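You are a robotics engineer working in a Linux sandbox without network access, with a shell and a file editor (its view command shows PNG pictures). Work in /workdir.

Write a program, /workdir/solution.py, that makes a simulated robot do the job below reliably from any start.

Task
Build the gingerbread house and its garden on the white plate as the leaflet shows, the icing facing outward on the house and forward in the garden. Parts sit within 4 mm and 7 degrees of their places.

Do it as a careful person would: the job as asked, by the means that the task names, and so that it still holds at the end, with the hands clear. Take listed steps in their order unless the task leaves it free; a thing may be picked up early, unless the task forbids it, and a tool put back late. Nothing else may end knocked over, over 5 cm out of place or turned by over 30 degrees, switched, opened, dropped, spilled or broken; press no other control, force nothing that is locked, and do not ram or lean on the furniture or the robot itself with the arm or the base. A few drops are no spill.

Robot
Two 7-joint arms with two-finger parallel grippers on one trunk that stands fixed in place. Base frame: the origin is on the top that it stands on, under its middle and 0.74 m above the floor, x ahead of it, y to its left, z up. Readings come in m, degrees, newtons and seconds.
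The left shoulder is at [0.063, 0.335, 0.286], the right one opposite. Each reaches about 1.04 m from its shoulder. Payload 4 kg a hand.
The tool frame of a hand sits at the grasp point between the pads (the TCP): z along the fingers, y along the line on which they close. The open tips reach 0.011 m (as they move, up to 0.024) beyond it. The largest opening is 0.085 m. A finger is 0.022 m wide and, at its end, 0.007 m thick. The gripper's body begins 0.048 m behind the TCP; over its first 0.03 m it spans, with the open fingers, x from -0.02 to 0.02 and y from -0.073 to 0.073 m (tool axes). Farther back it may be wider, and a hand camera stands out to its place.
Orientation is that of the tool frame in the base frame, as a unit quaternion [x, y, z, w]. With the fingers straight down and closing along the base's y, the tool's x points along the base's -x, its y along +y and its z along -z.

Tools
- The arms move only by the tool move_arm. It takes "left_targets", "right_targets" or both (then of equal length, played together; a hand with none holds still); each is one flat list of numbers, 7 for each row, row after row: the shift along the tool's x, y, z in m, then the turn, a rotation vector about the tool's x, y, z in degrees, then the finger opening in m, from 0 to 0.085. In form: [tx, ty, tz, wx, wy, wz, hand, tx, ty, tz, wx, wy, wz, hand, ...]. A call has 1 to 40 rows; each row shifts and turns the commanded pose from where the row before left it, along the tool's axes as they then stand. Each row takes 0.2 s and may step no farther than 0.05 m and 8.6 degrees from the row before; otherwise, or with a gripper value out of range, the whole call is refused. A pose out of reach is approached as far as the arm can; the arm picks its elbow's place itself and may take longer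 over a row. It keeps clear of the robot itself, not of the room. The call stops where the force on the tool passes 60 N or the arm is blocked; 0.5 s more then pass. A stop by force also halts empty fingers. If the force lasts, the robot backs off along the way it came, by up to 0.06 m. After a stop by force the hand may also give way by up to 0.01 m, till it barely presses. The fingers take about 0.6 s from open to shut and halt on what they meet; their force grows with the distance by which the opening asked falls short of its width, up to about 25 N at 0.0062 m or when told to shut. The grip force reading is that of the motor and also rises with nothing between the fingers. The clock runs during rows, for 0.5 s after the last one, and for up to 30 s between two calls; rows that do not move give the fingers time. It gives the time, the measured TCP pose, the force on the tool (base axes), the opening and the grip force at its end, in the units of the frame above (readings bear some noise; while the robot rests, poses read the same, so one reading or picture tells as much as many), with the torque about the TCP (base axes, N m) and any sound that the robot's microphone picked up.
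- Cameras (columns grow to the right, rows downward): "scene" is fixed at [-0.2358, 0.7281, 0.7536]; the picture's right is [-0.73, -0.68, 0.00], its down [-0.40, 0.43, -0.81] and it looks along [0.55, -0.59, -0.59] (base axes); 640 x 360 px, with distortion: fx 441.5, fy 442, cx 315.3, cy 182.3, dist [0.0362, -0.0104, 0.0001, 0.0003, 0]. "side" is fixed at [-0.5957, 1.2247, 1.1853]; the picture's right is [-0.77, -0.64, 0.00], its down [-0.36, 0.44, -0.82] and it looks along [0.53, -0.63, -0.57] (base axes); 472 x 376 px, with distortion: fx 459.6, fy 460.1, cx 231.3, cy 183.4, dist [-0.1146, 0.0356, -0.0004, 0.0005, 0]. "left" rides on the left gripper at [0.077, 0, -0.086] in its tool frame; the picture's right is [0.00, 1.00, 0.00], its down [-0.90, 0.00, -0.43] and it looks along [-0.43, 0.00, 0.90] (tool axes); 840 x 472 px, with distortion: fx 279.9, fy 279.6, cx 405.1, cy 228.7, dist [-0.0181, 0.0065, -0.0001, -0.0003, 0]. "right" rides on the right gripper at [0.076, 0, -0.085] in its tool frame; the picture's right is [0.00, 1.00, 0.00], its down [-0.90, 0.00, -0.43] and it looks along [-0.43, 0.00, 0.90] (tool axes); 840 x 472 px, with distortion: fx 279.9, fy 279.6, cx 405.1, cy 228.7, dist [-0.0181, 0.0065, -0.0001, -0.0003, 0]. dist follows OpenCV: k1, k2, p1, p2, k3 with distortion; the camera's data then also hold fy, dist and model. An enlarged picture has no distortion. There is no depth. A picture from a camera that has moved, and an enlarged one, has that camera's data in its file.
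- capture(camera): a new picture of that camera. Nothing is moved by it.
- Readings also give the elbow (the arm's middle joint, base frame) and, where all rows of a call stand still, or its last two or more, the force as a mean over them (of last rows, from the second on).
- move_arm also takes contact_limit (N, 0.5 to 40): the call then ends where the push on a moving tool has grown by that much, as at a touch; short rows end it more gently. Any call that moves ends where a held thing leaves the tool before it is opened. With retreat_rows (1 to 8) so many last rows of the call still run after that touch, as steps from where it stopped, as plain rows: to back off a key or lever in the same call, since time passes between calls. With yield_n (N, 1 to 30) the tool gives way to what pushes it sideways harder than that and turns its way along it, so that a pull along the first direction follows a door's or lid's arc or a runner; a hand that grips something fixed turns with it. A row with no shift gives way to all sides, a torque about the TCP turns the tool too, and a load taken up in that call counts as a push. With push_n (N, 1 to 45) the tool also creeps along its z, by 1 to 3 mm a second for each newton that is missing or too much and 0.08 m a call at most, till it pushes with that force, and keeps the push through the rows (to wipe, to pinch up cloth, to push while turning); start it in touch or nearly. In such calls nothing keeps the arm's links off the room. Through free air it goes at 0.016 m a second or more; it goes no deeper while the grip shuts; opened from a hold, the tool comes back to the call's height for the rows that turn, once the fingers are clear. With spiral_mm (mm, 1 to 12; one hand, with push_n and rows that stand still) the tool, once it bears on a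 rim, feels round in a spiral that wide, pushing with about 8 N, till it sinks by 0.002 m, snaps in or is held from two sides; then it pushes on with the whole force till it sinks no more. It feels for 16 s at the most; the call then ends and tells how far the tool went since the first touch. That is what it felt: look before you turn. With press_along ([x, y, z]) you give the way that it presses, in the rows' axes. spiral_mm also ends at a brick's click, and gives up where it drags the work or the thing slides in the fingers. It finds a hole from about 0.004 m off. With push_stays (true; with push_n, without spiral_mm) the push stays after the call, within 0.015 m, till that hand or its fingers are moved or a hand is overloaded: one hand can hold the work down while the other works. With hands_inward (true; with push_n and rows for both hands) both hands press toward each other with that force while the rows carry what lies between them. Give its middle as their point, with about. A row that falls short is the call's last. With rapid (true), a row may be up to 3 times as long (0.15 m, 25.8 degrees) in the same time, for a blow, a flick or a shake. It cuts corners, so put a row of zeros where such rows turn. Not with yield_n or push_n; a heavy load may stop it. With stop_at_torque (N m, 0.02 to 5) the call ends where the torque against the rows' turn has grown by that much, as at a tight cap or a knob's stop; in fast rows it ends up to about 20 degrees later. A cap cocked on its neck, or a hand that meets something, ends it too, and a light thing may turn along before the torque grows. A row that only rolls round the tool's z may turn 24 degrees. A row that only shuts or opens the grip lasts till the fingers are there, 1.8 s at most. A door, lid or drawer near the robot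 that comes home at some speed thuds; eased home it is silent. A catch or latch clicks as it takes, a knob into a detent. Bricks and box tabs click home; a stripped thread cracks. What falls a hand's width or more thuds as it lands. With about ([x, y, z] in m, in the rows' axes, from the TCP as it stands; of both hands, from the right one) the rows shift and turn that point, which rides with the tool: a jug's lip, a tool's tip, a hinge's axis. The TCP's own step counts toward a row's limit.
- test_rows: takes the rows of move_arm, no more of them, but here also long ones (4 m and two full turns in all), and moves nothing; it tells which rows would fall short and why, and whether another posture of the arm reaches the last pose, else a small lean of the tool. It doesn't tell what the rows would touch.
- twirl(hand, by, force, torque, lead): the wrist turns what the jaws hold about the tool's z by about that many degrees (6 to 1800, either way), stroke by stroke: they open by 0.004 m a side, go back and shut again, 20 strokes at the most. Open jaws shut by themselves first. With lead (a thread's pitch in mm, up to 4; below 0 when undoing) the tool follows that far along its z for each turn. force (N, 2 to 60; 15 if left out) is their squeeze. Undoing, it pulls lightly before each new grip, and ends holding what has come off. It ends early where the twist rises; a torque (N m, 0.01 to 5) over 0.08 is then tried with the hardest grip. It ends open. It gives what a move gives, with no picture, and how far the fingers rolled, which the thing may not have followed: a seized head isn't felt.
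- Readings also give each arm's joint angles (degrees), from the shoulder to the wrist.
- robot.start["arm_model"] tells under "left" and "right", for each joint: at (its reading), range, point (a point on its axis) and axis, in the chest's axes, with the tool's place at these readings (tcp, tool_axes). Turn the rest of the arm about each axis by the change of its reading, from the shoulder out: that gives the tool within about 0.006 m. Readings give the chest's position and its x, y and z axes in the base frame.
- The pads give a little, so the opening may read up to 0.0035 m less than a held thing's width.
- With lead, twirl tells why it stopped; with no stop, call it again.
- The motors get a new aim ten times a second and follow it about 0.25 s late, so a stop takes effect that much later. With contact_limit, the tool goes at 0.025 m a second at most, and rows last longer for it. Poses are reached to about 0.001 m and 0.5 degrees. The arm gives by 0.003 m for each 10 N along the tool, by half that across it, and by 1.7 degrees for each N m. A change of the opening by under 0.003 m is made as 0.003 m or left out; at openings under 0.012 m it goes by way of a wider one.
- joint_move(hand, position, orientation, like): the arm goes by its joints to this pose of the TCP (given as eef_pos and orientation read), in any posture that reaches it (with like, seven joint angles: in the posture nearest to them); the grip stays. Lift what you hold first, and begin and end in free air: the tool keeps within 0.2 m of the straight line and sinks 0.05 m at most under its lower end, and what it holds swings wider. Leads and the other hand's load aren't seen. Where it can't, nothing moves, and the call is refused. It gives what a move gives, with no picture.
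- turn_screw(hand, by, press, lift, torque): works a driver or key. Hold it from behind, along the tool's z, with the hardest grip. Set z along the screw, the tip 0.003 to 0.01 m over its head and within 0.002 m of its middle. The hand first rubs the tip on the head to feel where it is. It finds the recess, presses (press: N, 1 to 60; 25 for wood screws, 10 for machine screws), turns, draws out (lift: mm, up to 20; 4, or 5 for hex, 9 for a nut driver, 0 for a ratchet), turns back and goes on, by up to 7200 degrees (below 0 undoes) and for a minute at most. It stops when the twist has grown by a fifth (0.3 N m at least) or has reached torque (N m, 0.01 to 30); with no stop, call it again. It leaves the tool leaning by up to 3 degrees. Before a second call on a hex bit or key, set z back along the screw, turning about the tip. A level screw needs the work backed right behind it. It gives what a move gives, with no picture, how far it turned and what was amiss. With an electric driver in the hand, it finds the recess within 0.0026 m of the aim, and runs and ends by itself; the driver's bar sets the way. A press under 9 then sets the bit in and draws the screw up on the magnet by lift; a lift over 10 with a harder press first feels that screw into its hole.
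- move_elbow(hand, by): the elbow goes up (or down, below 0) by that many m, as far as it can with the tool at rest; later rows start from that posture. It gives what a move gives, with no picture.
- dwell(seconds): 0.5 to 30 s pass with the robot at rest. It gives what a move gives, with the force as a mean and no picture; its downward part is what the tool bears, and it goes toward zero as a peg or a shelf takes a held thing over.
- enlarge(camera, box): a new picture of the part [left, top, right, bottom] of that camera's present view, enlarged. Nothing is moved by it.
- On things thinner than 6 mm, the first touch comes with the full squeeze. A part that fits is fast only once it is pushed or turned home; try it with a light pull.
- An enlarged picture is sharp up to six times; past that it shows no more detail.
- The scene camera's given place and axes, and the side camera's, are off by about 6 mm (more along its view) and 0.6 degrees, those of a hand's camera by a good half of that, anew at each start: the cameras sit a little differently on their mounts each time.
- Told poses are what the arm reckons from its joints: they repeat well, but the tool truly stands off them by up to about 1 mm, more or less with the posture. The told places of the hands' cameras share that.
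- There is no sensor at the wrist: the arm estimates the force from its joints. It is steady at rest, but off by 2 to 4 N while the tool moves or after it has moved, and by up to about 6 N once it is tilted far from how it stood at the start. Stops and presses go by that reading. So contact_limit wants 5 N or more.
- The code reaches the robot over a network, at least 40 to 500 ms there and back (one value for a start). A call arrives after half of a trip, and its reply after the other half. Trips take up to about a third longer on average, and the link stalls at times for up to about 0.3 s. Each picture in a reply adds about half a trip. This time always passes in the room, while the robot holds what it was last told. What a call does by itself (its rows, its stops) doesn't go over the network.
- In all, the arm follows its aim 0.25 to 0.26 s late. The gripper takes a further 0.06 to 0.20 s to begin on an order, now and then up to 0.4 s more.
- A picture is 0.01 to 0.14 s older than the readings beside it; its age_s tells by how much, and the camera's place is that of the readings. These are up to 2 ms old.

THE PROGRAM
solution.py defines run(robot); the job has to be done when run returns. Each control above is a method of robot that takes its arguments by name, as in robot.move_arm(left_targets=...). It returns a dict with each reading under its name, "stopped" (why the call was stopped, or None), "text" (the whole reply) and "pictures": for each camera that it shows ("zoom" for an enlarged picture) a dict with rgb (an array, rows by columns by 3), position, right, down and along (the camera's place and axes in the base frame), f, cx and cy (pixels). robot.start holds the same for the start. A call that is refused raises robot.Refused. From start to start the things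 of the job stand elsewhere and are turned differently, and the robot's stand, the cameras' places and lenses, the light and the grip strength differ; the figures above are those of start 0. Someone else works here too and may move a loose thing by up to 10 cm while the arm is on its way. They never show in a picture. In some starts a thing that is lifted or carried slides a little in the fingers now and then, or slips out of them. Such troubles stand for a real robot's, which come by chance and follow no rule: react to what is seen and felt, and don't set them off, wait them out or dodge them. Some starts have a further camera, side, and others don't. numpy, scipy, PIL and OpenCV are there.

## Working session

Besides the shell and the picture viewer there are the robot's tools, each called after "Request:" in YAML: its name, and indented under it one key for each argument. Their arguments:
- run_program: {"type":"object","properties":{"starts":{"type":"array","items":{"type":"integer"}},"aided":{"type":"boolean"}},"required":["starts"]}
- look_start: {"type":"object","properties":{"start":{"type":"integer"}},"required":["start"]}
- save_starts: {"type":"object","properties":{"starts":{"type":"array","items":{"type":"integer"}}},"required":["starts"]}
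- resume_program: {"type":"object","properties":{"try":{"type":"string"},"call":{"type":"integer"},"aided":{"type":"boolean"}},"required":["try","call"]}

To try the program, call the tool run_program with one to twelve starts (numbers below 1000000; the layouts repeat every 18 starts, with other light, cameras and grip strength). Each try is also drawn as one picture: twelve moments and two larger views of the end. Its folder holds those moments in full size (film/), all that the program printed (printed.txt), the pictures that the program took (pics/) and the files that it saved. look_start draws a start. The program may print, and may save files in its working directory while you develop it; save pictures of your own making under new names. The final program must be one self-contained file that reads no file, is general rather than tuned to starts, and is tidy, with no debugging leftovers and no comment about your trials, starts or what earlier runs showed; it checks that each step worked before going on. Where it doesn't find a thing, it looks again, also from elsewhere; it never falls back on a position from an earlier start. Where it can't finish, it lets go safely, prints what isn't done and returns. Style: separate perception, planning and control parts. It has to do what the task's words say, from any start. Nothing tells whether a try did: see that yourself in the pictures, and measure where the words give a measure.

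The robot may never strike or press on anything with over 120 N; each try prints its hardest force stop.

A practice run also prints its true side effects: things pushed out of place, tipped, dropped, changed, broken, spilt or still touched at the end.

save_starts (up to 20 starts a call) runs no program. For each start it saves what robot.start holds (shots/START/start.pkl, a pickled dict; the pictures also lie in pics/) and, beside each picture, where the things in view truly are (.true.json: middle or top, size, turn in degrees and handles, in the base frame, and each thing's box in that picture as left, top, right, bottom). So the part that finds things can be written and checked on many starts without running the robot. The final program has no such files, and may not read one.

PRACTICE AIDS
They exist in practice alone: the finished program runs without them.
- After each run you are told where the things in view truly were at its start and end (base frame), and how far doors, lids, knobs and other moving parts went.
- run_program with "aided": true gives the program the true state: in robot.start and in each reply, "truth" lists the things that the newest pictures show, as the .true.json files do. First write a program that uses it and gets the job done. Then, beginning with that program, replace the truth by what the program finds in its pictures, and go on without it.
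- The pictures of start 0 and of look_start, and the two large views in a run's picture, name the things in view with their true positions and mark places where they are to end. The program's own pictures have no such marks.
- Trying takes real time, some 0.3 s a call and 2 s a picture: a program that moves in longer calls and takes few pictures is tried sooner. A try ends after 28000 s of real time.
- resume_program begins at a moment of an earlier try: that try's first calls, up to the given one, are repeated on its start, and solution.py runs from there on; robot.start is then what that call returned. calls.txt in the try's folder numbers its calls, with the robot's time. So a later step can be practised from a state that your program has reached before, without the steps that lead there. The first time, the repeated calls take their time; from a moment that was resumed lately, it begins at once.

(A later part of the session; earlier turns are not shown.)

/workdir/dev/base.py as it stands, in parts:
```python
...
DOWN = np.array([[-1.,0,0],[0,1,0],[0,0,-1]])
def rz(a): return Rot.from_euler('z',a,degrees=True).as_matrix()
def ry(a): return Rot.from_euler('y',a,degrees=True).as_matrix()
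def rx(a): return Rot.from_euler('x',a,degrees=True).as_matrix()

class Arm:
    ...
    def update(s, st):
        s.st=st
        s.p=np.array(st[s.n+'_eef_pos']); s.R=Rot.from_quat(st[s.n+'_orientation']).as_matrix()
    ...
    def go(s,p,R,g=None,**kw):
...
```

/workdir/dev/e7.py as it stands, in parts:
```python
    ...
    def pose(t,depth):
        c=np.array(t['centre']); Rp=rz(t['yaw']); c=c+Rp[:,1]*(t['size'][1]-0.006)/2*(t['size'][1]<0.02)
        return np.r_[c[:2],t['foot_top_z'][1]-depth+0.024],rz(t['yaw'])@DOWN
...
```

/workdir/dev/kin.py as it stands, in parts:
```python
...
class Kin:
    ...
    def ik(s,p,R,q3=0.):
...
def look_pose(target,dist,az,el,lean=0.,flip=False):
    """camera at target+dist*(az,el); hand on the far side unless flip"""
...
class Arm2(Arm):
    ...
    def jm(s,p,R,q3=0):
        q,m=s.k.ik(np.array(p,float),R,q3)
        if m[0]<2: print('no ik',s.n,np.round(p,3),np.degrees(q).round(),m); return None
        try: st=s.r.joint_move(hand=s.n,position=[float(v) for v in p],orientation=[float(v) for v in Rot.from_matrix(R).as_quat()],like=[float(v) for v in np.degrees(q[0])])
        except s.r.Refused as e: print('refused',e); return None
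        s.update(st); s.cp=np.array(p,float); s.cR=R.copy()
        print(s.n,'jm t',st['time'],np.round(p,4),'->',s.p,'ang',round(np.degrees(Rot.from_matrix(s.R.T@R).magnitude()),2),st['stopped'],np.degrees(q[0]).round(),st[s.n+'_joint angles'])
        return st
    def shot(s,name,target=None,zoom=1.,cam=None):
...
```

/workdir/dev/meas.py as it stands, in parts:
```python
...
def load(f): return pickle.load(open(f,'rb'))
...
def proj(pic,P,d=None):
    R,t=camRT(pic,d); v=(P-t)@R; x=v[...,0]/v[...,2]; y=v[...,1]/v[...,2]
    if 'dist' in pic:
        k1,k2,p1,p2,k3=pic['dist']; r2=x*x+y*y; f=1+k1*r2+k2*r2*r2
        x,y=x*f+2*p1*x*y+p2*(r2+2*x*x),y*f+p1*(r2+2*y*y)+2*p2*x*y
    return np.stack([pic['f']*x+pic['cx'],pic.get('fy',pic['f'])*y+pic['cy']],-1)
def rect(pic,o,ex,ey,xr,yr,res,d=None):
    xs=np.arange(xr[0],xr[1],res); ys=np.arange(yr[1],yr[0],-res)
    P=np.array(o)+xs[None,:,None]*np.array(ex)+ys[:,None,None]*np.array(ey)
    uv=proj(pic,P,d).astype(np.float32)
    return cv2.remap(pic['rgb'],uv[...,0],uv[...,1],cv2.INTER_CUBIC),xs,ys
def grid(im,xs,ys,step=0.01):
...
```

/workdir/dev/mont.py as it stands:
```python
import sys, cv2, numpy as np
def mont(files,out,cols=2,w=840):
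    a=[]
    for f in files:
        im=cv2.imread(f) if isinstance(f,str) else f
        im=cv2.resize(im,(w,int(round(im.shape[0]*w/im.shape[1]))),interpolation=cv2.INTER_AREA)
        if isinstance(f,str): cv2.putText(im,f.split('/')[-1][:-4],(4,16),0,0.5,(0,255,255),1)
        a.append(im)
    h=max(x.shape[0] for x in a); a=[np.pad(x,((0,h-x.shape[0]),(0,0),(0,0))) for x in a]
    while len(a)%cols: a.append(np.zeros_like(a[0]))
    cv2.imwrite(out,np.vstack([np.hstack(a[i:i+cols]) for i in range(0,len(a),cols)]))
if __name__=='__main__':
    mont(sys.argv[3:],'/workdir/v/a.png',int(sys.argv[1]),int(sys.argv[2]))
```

View /workdir/v/a.png

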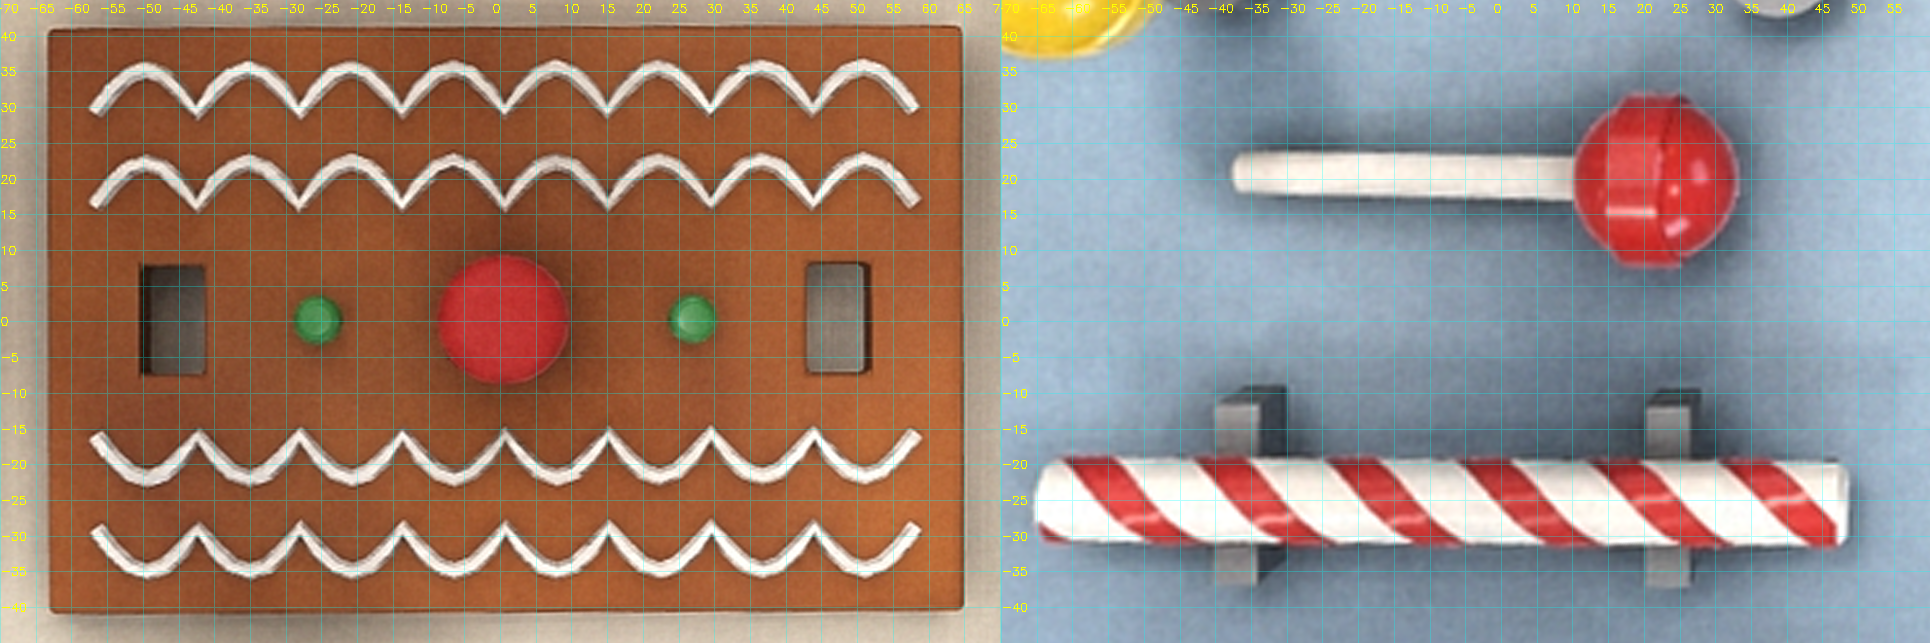

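```bash
cd /workdir; cat > dev/e8.py <<'EOF'
def T(st,name): return sorted([t for t in st['truth'] if t['name']==name],key=lambda t:-t['centre'][0])
def run(robot):
    import builtins
    f=open('log.txt','w')
    global print
    print=lambda *a: builtins.print(*a,file=f,flush=True)
    L=Arm2(robot,'left',robot.start); R=Arm2(robot,'right',robot.start)
    st0=robot.start
    def creep(A,g,lo,name):
        while True:
            s=robot.move_arm(**{A.n+'_targets':[0,0,0,0,0,0,g+0.005]*2+[0,0,0,0,0,0,g]*2}); A.g=g
            print('## grip',name,round(g*1000,2),s[A.n+'_finger_gap'],s[A.n+'_gripper_force'])
            if s[A.n+'_gripper_force']>2.5: return
            g=max(lo,g-0.00025)
    def raw(A,d,tag,n=1,**kw):
        d=np.array(d)
        s=robot.move_arm(**{A.n+'_targets':([float(v) for v in A.cR.T@d/n]+[0,0,0,A.g])*n},**kw); A.update(s); A.cp=A.cp+d
        print('##',tag,'cmd',np.round(d*1000,2),'err',np.round((A.p-A.cp)*1000,2),'rot',np.round(np.degrees(Rot.from_matrix(A.R@A.cR.T).as_rotvec()),2),'F',s[A.n+'_ft_force'],s['stopped'],s['time'])
    t=T(st0,'side wall biscuit')[0]; c=np.array(t['centre']); Rg=rz(-90)@DOWN; p=np.r_[c[0]+0.0008,c[1],0.069-0.018+0.024]
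    R.jm([0.36,-0.35,0.30],rz(-90)@DOWN)
    L.jm(p+[0,0,0.09],Rg); L.go(p+[0,0,0.06],Rg,0.02); L.go(p,Rg,0.016); creep(L,0.0064,0.0062,'wall'); L.go(p+[0,0,0.03],Rg); L.go(p+[0,0,0.13],Rg)
    Rs=rx(-40)@DOWN; ps=np.array([0.36,0.08,0.25]); L.jm(ps,Rs)
    tg=ps+Rs[:,2]*0.038
    R.jm(*look_pose(tg,0.24,-90,38,lean=-8)); R.shot('wall_face',tg,2.6); pickle.dump((L.p,L.R),open('wall_hold.pkl','wb'))
    L.shot('wall_own',L.p+L.R@[0.02,0,0.03],3.)
    pl=np.array([0.262,-0.007,0.016]); ph=pl+[0.03,0,0.07+0.02]
    R.jm(*look_pose(ph+[0,0,0.06],0.32,-90,15,lean=-15))
    L.jm(ph+[0,0,0.03],DOWN); R.shot('grip_y'); pickle.dump((L.p,L.R),open('grip_y_hold.pkl','wb'))
    L.go(ph+[0,0,0.03],Rg); R.shot('grip_x'); pickle.dump((L.p,L.R),open('grip_x_hold.pkl','wb'))
    L.go(ph,DOWN)
    R.jm(*look_pose(pl+[0.03,0,0.03],0.27,-90,35,lean=-10))
    tgt=ph.copy()
    for i in range(3): raw(L,[0,0,0],'still')
    for d in ([0.3,0,0],[0.3,0,0],[0.3,0,0],[-0.3,0,0],[-0.3,0,0],[-0.3,0,0],[0,0.3,0],[0,0.3,0],[0,0.3,0],[0,-0.3,0],[0,-0.3,0],[0,-0.3,0],[0.1,0.1,0],[0.1,0.1,0],[0.1,0.1,0]): raw(L,np.array(d)/1000,'lat')
    for i in range(6): raw(L,[0,0,-0.001],'down')
    raw(L,[0,0,-0.005],'down5',5); raw(L,[0,0,0.005],'up5',5); raw(L,[0,0,-0.005],'down5',1); raw(L,[0,0,-0.005],'down5',2)
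    R.shot('press0',pl+[0.03,0,0.03],3)
    for i in range(14): raw(L,[0,0,-0.001],'press')
    R.shot('press1',pl+[0.03,0,0.03],3)
    for i in range(3): raw(L,[0.001,0,0],'drag')
    R.shot('press2',pl+[0.03,0,0.03],3)
    L.go(L.cp+[0,0,0.1],DOWN); L.jm([0.36,0.30,0.30],rz(90)@DOWN)
    t=T(st0,'yellow lollipop')[0]; b=np.r_[t['centre'][:2],0.067]
    Rg=ry(30)@rz(180)@DOWN; p=b-Rg[:,2]*0.014
    R.jm(p+[0,0,0.1],Rg); R.go(p+[0,0,0.05],Rg,0.036); R.go(p,Rg); creep(R,0.026,0.02,'lolly'); R.go(p+[0,0,0.1],Rg); R.shot('lolly_own',R.p+R.R@[0.0,0,0.04],2.5)
    Rs=rx(40)@rz(180)@DOWN; ps=np.array([0.36,-0.08,0.25]); R.jm(ps,Rs); tg=ps+Rs[:,2]*0.04
    L.jm(*look_pose(tg,0.22,90,38,lean=-8)); L.shot('lolly_face',tg,3); pickle.dump((R.p,R.R),open('lolly_hold.pkl','wb'))
    t=T(st0,'roof biscuit')[0]; b=np.r_[t['centre'][:2],0.011+0.003+0.022]; Rg=rz(-90)@DOWN
    L.jm(b+[0,0,0.1],Rg); L.go(b+[0,0,0.05],Rg,0.03); L.go(b,Rg); L.shot('roof_pre'); creep(L,0.0195,0.012,'knob'); L.go(b+[0,0,0.1],Rg); L.shot('roof_own')
    L.go(b+[0,0,0.15],rx(-45)@Rg); L.shot('roof_own2'); L.go(b+[0,0,0.15],ry(-45)@Rg); L.shot('roof_own3')
EOF
cat dev/base.py dev/kin.py dev/e8.py > solution.py
```

```text
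(no output)
```

Request:
run_program:
  starts: [2]
  aided: true

```text
start 2: the program ran to its end; ended at 203 s after 110 calls; force stops 1, the hardest at 60 N; side effects: gb roof0 broken; gb wall0 is still touched; gb yellow is still touched; bit~0/0 is still touched; picture: runs/010_start2/film.png
truly, at the start (base frame, m): building plate middle [0.262, -0.007, 0.008], turned -86.0 degrees; door gable middle [0.368, 0.384, 0.063], turned -90.0 degrees; window gable middle [0.443, 0.384, 0.063], turned -90.0 degrees; side wall biscuit middle [0.299, 0.384, 0.037], turned -90.0 degrees; side wall biscuit middle [0.234, 0.384, 0.037], turned -90.0 degrees; biscuit tree middle [0.407, -0.244, 0.043], turned -98.0 degrees; biscuit tree middle [0.395, -0.329, 0.043], turned -98.0 degrees; gingerbread man middle [0.382, -0.413, 0.04], turned -98.0 degrees; biscuit fence middle [0.23, -0.223, 0.026], turned -98.0 degrees; biscuit fence middle [0.314, -0.236, 0.026], turned -98.0 degrees; roof biscuit middle [0.411, 0.249, 0.016], turned -90.0 degrees; roof biscuit middle [0.267, 0.249, 0.016], turned -90.0 degrees; candy stick middle [0.249, -0.403, 0.021], turned -98.0 degrees; red lollipop middle [0.258, -0.36, 0.014], turned 82.0 degrees; yellow lollipop middle [0.225, -0.324, 0.042], turned -98.0 degrees; yellow t-shirt middle [0.589, 0.03, 0.04], its own corners (two of the hem, then the upper outer ends) [[0.508, 0.035, 0.007], [0.584, 0.053, 0.006], [0.605, -0.068, 0.006], [0.528, 0.103, 0.008]], the middle of its top edge [0.681, -0.023, 0.007], 17% lying open
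truly, at the end (base frame, m): building plate middle [0.262, -0.007, 0.008], turned -86.0 degrees; door gable middle [0.368, 0.384, 0.063], turned -90.0 degrees; window gable middle [0.443, 0.384, 0.063], turned -90.0 degrees; side wall biscuit middle [0.405, 0.256, 0.198], turned -95.0 degrees; side wall biscuit middle [0.234, 0.384, 0.037], turned -90.0 degrees; biscuit tree middle [0.407, -0.244, 0.043], turned -98.0 degrees; biscuit tree middle [0.395, -0.329, 0.043], turned -98.0 degrees; gingerbread man middle [0.382, -0.413, 0.04], turned -98.0 degrees; biscuit fence middle [0.23, -0.223, 0.026], turned -98.0 degrees; biscuit fence middle [0.314, -0.236, 0.026], turned -98.0 degrees; roof biscuit middle [9.297, -13.702, -60.732], turned -90.0 degrees; roof biscuit middle [0.267, 0.249, 0.016], turned -90.0 degrees; candy stick middle [0.249, -0.403, 0.021], turned -98.0 degrees; red lollipop middle [0.258, -0.346, 0.014], turned 0.0 degrees; yellow lollipop middle [0.37, -0.056, 0.222], turned -99.0 degrees; cream biscuit tray middle [0.339, 0.319, 0.013], turned -90.0 degrees
```

```bash
cd /workdir; grep "##\|no ik\|refus" runs/010_start2/log.txt | cut -c4-; python3 dev/mont.py 3 560 runs/010_start2/{wall_face,wall_own,grip_y,grip_x,press0,press2,lolly_own,lolly_face,roof_pre,roof_own,roof_own2,roof_own3}.png
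```

```text
grip wall 6.4 0.0071 4.0
still cmd [0 0 0] err [ 0.3  0.2 -0.2] rot [ 0.23  0.11 -0.23] F [0.7, 0.0, -0.2] None 75.5
still cmd [0 0 0] err [ 0.3  0.2 -0.2] rot [ 0.23  0.11 -0.23] F [0.8, 0.0, -0.2] None 76.3
still cmd [0 0 0] err [ 0.3  0.2 -0.2] rot [ 0.23  0.11 -0.23] F [0.7, 0.0, -0.2] None 77.2
lat cmd [0.3 0.  0. ] err [-0.   0.2 -0.2] rot [ 0.23  0.11 -0.23] F [0.8, 0.0, -0.2] None 78.0
lat cmd [0.3 0.  0. ] err [-0.3  0.2 -0.2] rot [ 0.23  0.11 -0.23] F [0.8, 0.0, -0.3] None 78.9
lat cmd [0.3 0.  0. ] err [-0.6  0.2 -0.2] rot [ 0.23  0.11 -0.23] F [0.7, -0.1, -0.3] None 79.8
lat cmd [-0.3  0.   0. ] err [-0.3  0.2 -0.2] rot [ 0.23  0.11 -0.23] F [0.7, 0.0, -0.3] None 80.6
lat cmd [-0.3  0.   0. ] err [-0.   0.2 -0.2] rot [ 0.23  0.11 -0.23] F [0.7, -0.1, -0.3] None 81.5
lat cmd [-0.3  0.   0. ] err [ 0.3  0.2 -0.2] rot [ 0.23  0.11 -0.23] F [0.8, -0.1, -0.2] None 82.3
lat cmd [0.  0.3 0. ] err [ 0.3 -0.1 -0.2] rot [ 0.23  0.11 -0.23] F [0.7, 0.0, -0.2] None 83.2
lat cmd [0.  0.3 0. ] err [ 0.3 -0.4 -0.2] rot [ 0.23  0.11 -0.23] F [0.8, -0.1, -0.2] None 84.0
lat cmd [0.  0.3 0. ] err [-0.5 -0.1 -0.5] rot [ 0.23  0.11 -0.23] F [1.2, -0.3, -0.4] None 84.9
lat cmd [ 0.  -0.3  0. ] err [-0.4  0.1 -0.4] rot [ 0.23  0.11 -0.23] F [1.1, -0.2, -0.5] None 85.7
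lat cmd [ 0.  -0.3  0. ] err [ 0.2 -0.1 -0.3] rot [ 0.23  0.11 -0.23] F [0.7, 0.7, -0.6] None 86.6
lat cmd [ 0.  -0.3  0. ] err [ 0.1  0.2 -0.4] rot [ 0.23  0.11 -0.23] F [0.7, 0.7, -0.6] None 87.4
lat cmd [0.1 0.1 0. ] err [ 0.1  0.1 -0.4] rot [ 0.23  0.11 -0.23] F [0.7, 0.7, -0.7] None 88.3
lat cmd [0.1 0.1 0. ] err [ 0.   0.  -0.4] rot [ 0.23  0.11 -0.23] F [0.7, 0.6, -0.7] None 89.1
lat cmd [0.1 0.1 0. ] err [-0.1 -0.1 -0.4] rot [ 0.23  0.11 -0.23] F [0.7, 0.6, -0.7] None 90.0
down cmd [ 0.  0. -1.] err [-0.2 -0.1  0.6] rot [ 0.23  0.11 -0.23] F [0.7, 0.6, -0.7] None 90.9
down cmd [ 0.  0. -1.] err [ 0.  -0.1  0.1] rot [ 0.23  0.11 -0.23] F [1.4, 0.9, 0.0] None 91.8
down cmd [ 0.  0. -1.] err [-0.2 -0.1 -0. ] rot [ 0.23  0.11 -0.23] F [1.4, 0.8, -0.2] None 92.6
down cmd [ 0.  0. -1.] err [-0.2 -0.1 -0.2] rot [ 0.23  0.11 -0.23] F [1.0, 0.9, 0.1] None 93.5
down cmd [ 0.  0. -1.] err [-0.1  0.1 -0.1] rot [ 0.23  0.11 -0.23] F [0.9, 0.1, -0.7] None 94.3
down cmd [ 0.  0. -1.] err [-0.3 -0.1 -0.2] rot [ 0.23  0.11 -0.23] F [0.9, 0.2, -1.1] None 95.2
down5 cmd [ 0.  0. -5.] err [-0.2  0.1 -0.3] rot [ 0.23  0.23 -0.23] F [-0.2, 0.2, -0.9] None 96.8
up5 cmd [0. 0. 5.] err [-0.1  0.1 -0.4] rot [ 0.11  0.11 -0.23] F [0.2, 0.5, -0.2] None 98.5
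down5 cmd [ 0.  0. -5.] err [-0.2  0.1  0. ] rot [ 0.23  0.23 -0.23] F [-0.2, 1.4, -0.9] None 99.4
down5 cmd [ 0.  0. -5.] err [ 0.  -0.  -0.2] rot [ 0.23  0.11 -0.23] F [0.4, 0.2, -1.0] None 100.4
press cmd [ 0.  0. -1.] err [-0.3 -0.  -0.1] rot [ 0.23  0.11 -0.23] F [0.1, 0.8, -0.2] None 101.5
press cmd [ 0.  0. -1.] err [-0.1  0.1 -0.5] rot [ 0.23  0.11 -0.23] F [-0.4, 1.2, 0.7] None 102.4
press cmd [ 0.  0. -1.] err [-0.2 -0.  -0.4] rot [ 0.23  0.11 -0.23] F [-0.5, 0.9, 0.4] None 103.3
press cmd [ 0.  0. -1.] err [ 0.  -0.2  0.6] rot [ 0.11  0.11 -0.23] F [-0.8, 1.5, 2.5] None 104.1
press cmd [ 0.  0. -1.] err [ 0.  -0.1  1.6] rot [ 0.11  0.11 -0.23] F [-0.5, 1.4, 3.0] None 105.0
press cmd [ 0.  0. -1.] err [ 0.  -0.3  2.4] rot [ 0.11  0.11 -0.23] F [-0.8, 1.6, 5.2] None 105.9
press cmd [ 0.  0. -1.] err [ 0.3 -0.8  2.4] rot [ 0.11  0.11 -0.23] F [-0.7, 1.5, 5.4] None 106.7
press cmd [ 0.  0. -1.] err [ 0.2 -0.8  2.5] rot [ 0.23  0.11 -0.23] F [-0.5, 1.5, 5.4] None 107.6
press cmd [ 0.  0. -1.] err [ 0.2 -0.5  2.6] rot [ 0.11  0.   -0.23] F [0.9, 1.4, 4.7] None 108.4
press cmd [ 0.  0. -1.] err [ 0.3 -0.6  2.6] rot [ 0.11  0.   -0.23] F [0.0, 1.9, 4.3] None 109.3
press cmd [ 0.  0. -1.] err [ 0.1 -0.7  2.6] rot [ 0.11  0.   -0.23] F [1.1, 1.9, 4.2] None 110.1
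press cmd [ 0.  0. -1.] err [-0.1 -0.5  2.9] rot [ 0.    0.   -0.23] F [1.0, 1.8, 3.9] None 111.0
press cmd [ 0.  0. -1.] err [ 0.1 -0.4  2.8] rot [ 0.11  0.   -0.23] F [-0.3, 1.4, 3.8] None 111.8
press cmd [ 0.  0. -1.] err [-0.1 -0.5  2.3] rot [ 0.11  0.   -0.23] F [0.7, 1.4, 4.1] None 112.7
drag cmd [1. 0. 0.] err [-1.1 -0.2  1.8] rot [ 0.11  0.11 -0.23] F [-1.2, 1.4, 3.9] None 113.8
drag cmd [1. 0. 0.] err [-1.3 -0.8  1.7] rot [ 0.11  0.23 -0.23] F [-1.2, 1.3, 4.0] None 114.6
drag cmd [1. 0. 0.] err [-0.9 -0.7  1.1] rot [ 0.11  0.23 -0.23] F [-2.3, 0.7, 3.5] None 115.5
grip lolly 26.0 0.0264 0.0
grip lolly 25.75 0.0257 0.1
grip lolly 25.5 0.0257 0.0
grip lolly 25.25 0.0257 0.1
grip lolly 25.0 0.0257 0.0
grip lolly 24.75 0.0245 0.1
grip lolly 24.5 0.0245 0.0
grip lolly 24.25 0.0245 0.0
grip lolly 24.0 0.0236 0.1
grip lolly 23.75 0.0236 0.1
grip lolly 23.5 0.0236 0.0
grip lolly 23.25 0.0236 0.1
grip lolly 23.0 0.0232 1.9
grip lolly 22.75 0.0232 0.8
grip lolly 22.5 0.0232 2.5
grip lolly 22.25 0.0232 1.7
grip lolly 22.0 0.0217 0.1
grip lolly 21.75 0.022 0.9
grip lolly 21.5 0.022 0.3
grip lolly 21.25 0.0217 1.6
grip lolly 21.0 0.0217 0.8
grip lolly 20.75 0.0217 2.3
grip lolly 20.5 0.0217 4.3
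grip knob 19.5 0.0307 40.8
```

View /workdir/v/a.png

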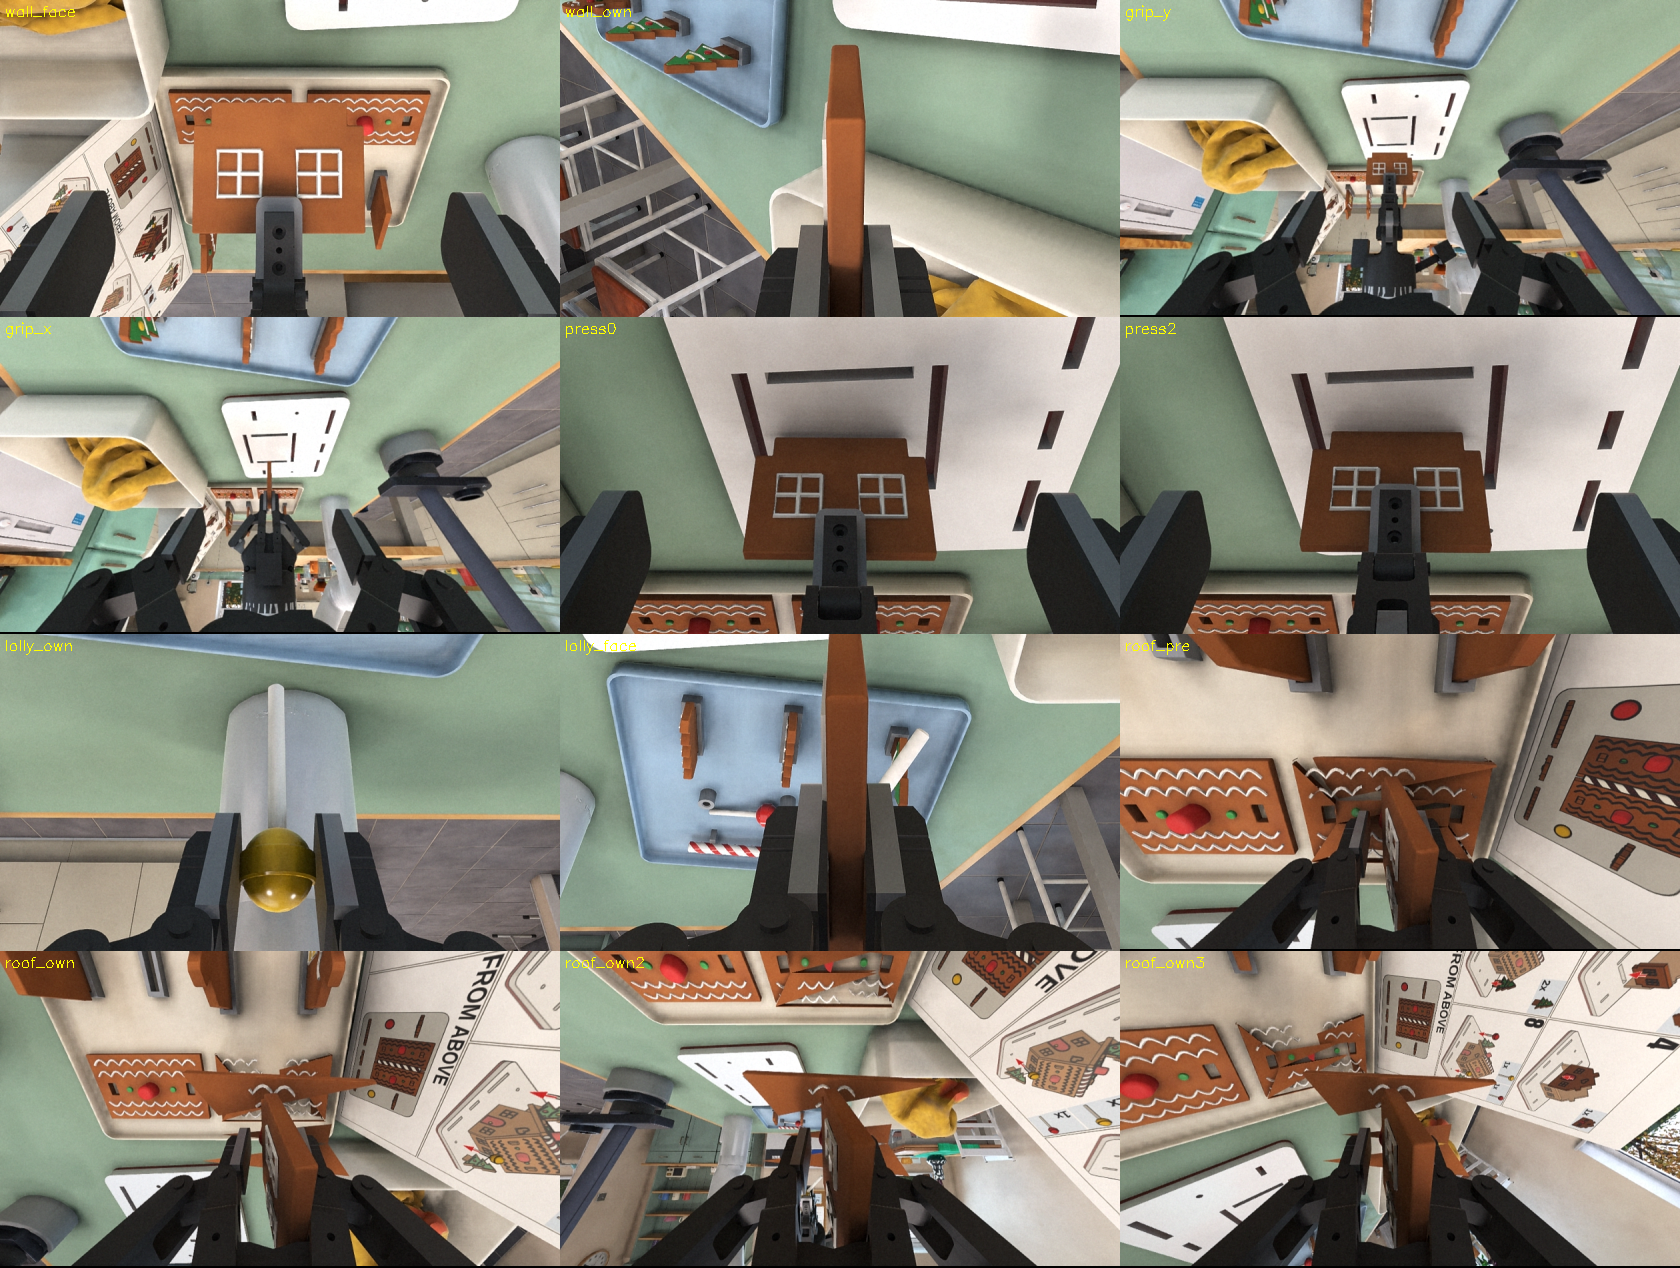

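```bash
cd /workdir
cd dev; python3 -c "
from meas import *
D=load('D2.pkl'); r='../runs/010_start2/'
s=load(r+'grip_y.pkl'); p,R=load(r+'grip_y_hold.pkl')
im,xs,ys=rect(s['pic'],p,R[:,0],-R[:,2],(-.09,.13),(-.04,.2),0.0004,D['right']); a=grid(np.clip(im*1.6,0,255).astype(np.uint8),xs,ys,0.02)
s=load(r+'grip_x.pkl'); p,R=load(r+'grip_x_hold.pkl')
im,xs,ys=rect(s['pic'],p,R[:,1],-R[:,2],(-.09,.09),(-.04,.2),0.0004,D['right']); b=grid(np.clip(im*1.6,0,255).astype(np.uint8),xs,ys,0.02)
s=load(r+'wall_face.pkl'); p,R=load(r+'wall_hold.pkl'); up=R[:,1]*np.sign(R[2,1])
im,xs,ys=rect(s['pic'],p+up*0.003+[-0.0008,0.0007,0],R[:,0],-R[:,2],(-.05,.05),(-.075,.0),0.000125,D['right']); c=grid(im,xs,ys,0.005)
cv2.imwrite('../v/a.png',np.hstack([x[:600] for x in (a,b,c)]))
s=load(r+'wall_own.pkl')
for z in (0.02,0.04,0.05):
    y=np.linspace(-.008,.008,321); P=s['p']+np.stack([np.full(321,0.042),y,np.full(321,z)],1)@s['R'].T
    uv=proj(s['pic'],P,D['left']).astype(np.float32)
    pr=cv2.remap(s['pic']['rgb'].astype(np.float32),uv[None,:,0],uv[None,:,1],cv2.INTER_LINEAR)[0]
    m=pr[:,0]-pr[:,2]; k=np.nonzero(m>m.max()/2)[0]; print(z,y[k[0]],y[k[-1]],(k[-1]-k[0]+1)*.05)
s=load(r+'lolly_own.pkl')
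for t in (0.025,0.04,0.055):
    y=np.linspace(-.006,.006,41); P=s['p']+(np.array([0,0,0.014])+t*np.array([.5,0,.866])+np.outer(y,[0,1,0]))@s['R'].T
    uv=proj(s['pic'],P,D['right']).astype(np.float32)
    print(cv2.remap(s['pic']['rgb'].astype(np.float32),uv[None,:,0],uv[None,:,1],cv2.INTER_LINEAR)[0][:,0].round())
"
```

```text
0.02 -0.00375 0.0029499999999999995 6.75
0.04 -0.0036499999999999996 0.003000000000000001 6.7
0.05 -0.0036 0.0031000000000000003 6.75
[170. 167. 166. 164. 159. 156. 157. 156. 152. 164. 169. 170. 171. 176.
 176. 182. 187. 187. 187. 189. 186. 185. 187. 189. 192. 191. 184. 158.
 147. 149. 157. 155. 154. 154. 155. 155. 154. 156. 156. 156. 152.]
[153. 149. 147. 152. 152. 147. 146. 146. 170. 189. 185. 183. 187. 191.
 189. 191. 192. 191. 192. 193. 198. 196. 198. 200. 196. 200. 165. 142.
 147. 150. 148. 148. 146. 145. 151. 148. 150. 150. 147. 145. 145.]
[138. 140. 142. 141. 137. 138. 140. 173. 207. 201. 197. 193. 192. 189.
 188. 190. 191. 192. 190. 192. 195. 200. 202. 202. 203. 177. 128. 138.
 139. 135. 138. 139. 140. 138. 143. 143. 143. 142. 136. 136. 134.]
```

View /workdir/v/a.png

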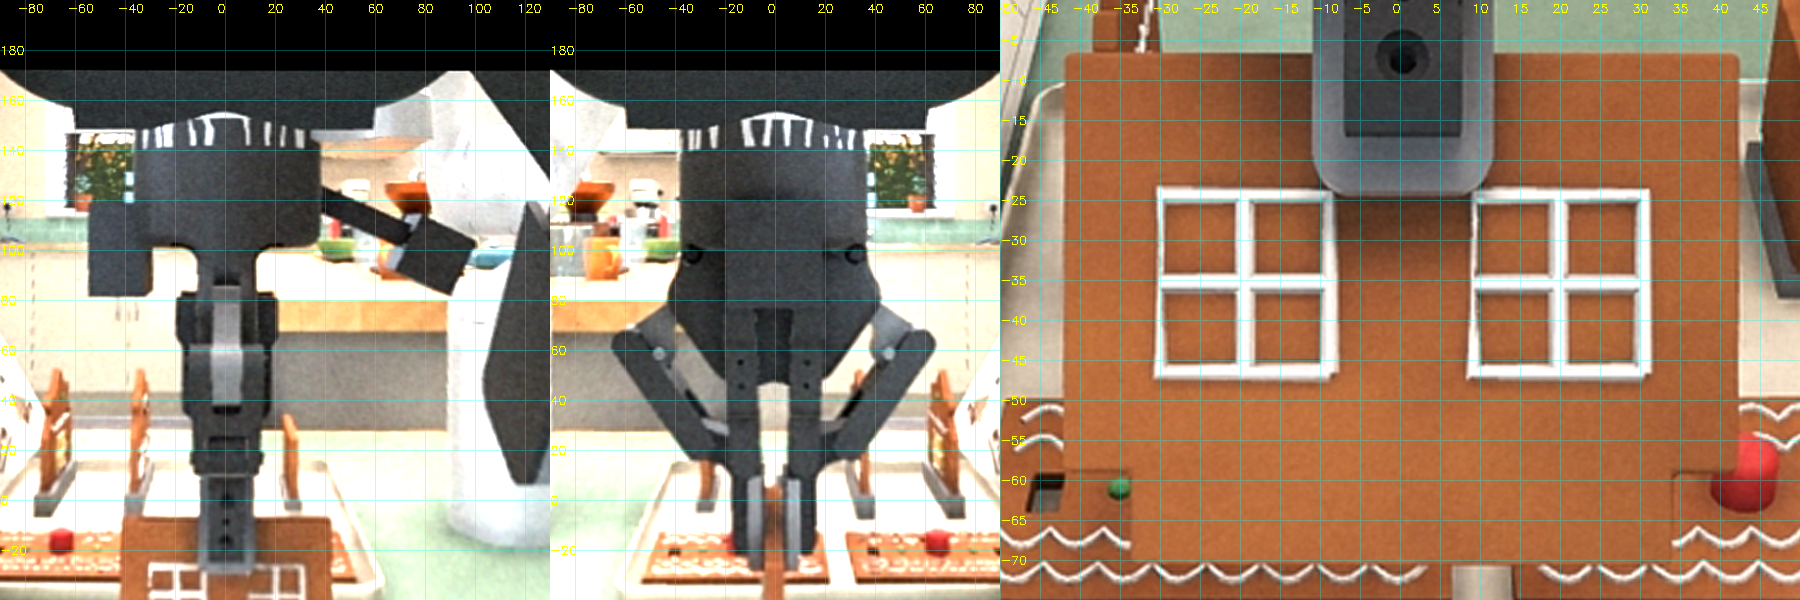

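```bash
cd /workdir
cat > dev/e9.py <<'EOF'
def T(st,name): return sorted([t for t in st['truth'] if t['name']==name],key=lambda t:-t['centre'][0])
def run(robot):
    import builtins
    f=open('log.txt','w')
    global print
    print=lambda *a: builtins.print(*a,file=f,flush=True)
    L=Arm2(robot,'left',robot.start); R=Arm2(robot,'right',robot.start)
    pl=np.array(T(robot.start,'building plate')[0]['centre']); pl[2]=0.016
    def view(A,name,t,d,az,el,z,lean=14):
        p,Rm=look_pose(t,d,az,el,lean=lean)
        if A.jm(p,Rm): A.shot(name,t,z)
    view(L,'over',[0.28,-0.02,0.016],0.45,180,80,1.6); L.shot('overw')
    for i,(az,el,d) in enumerate(((180,55,.30),(270,60,.28),(0,60,.30))): view(L,f'cal_left{i}',pl,d,az,el,1.7)
    for i,(az,el) in enumerate(((0,62),(-90,62),(-140,55))): view(L,f'sur_left{i}',[0.31,0.30,0.03],0.38,az,el,1.6)
    view(L,'leaf',[0.54,0.30,0.06],0.38,200,55,3,lean=8)
    for i,(az,el,d) in enumerate(((270,55,.30),(0,60,.28),(90,60,.30))): view(R,f'cal_right{i}',pl,d,az,el,1.7)
    for i,(az,el) in enumerate(((140,55),(90,62),(0,62))): view(R,f'sur_right{i}',[0.31,-0.35,0.03],0.38,az,el,1.6)
EOF
cat dev/base.py dev/kin.py dev/e9.py > solution.py; python3 -c "
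exec(open('solution.py').read())
s=pickle.load(open('shots/2/start.pkl','rb'))
pl=[0.262,-0.007,0.016]
for n,t,d,az,el in [('left',[0.28,-0.02,0.016],0.45,180,80),('left',pl,.3,180,55),('left',[.184,0,0.016],.3,180,55),('left',pl,.28,270,60),('left',pl,.3,0,60),('left',[0.31,0.30,0.03],.38,0,62),('left',[0.31,0.30,0.03],.38,-90,62),('left',[0.31,0.30,0.03],.38,-140,55),('right',pl,.3,270,55),('right',[0.31,-0.35,0.03],.38,140,55),('right',[0.31,-0.35,0.03],.38,90,62),('right',[0.31,-0.35,0.03],.38,0,62)]:
    p,R=look_pose(t,d,az,el,lean=14); q,m=Kin(s,n).ik(p,R); print(n,az,el,p.round(3),R[:,2].round(2),np.degrees(q[0]).round(),m.round())
"
```

```text
left 180 80 [ 0.276 -0.02   0.372] [-0.03  0.   -1.  ] [ 57.  14.   0.  78.  -1.  88. 123.] [29.]
left 180 55 [ 0.194 -0.007  0.214] [ 0.4  -0.   -0.92] [ 88.  13.   0. 116.  29.  54.  74.] [29.]
left 180 55 [0.116 0.    0.214] [ 0.4  -0.   -0.92] [101.  13.   0. 116.  27.  59.  63.] [29.]
left 270 60 [ 0.262 -0.047  0.202] [ 0.    0.32 -0.95] [67. 34.  0. 83.  7. 81. 21.] [36.]
left 0 60 [ 0.312 -0.007  0.219] [-0.32  0.   -0.95] [ 44.  29.   0.  88. -13.  77. -39.] [40.]
left 0 62 [0.391 0.3   0.305] [-0.28  0.   -0.96] [ 4. 16.  0. 90. -1. 90. -4.] [27.]
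left -90 62 [0.31  0.219 0.305] [-0.    0.28 -0.96] [ 38.   3.   0. 106.  13.  81.  49.] [36.]
left -140 55 [0.223 0.227 0.293] [ 0.3   0.26 -0.92] [ 69. -13.   0. 125.  23.  77.  64.] [20.]
right 270 55 [ 0.262 -0.075  0.214] [ 0.    0.4  -0.92] [  33.    1.    0.  131.  -32.   40. -100.] [14.]
right 140 55 [ 0.223 -0.277  0.293] [ 0.3  -0.26 -0.92] [ 62. -21.   0. 130.  23.  77.  71.] [15.]
right 90 62 [ 0.31  -0.269  0.305] [-0.   -0.28 -0.96] [ 31.  -1.   0. 110.  14.  79.  56.] [35.]
right 0 62 [ 0.391 -0.35   0.305] [-0.28  0.   -0.96] [-3. 16.  0. 90.  1. 90.  3.] [27.]
```

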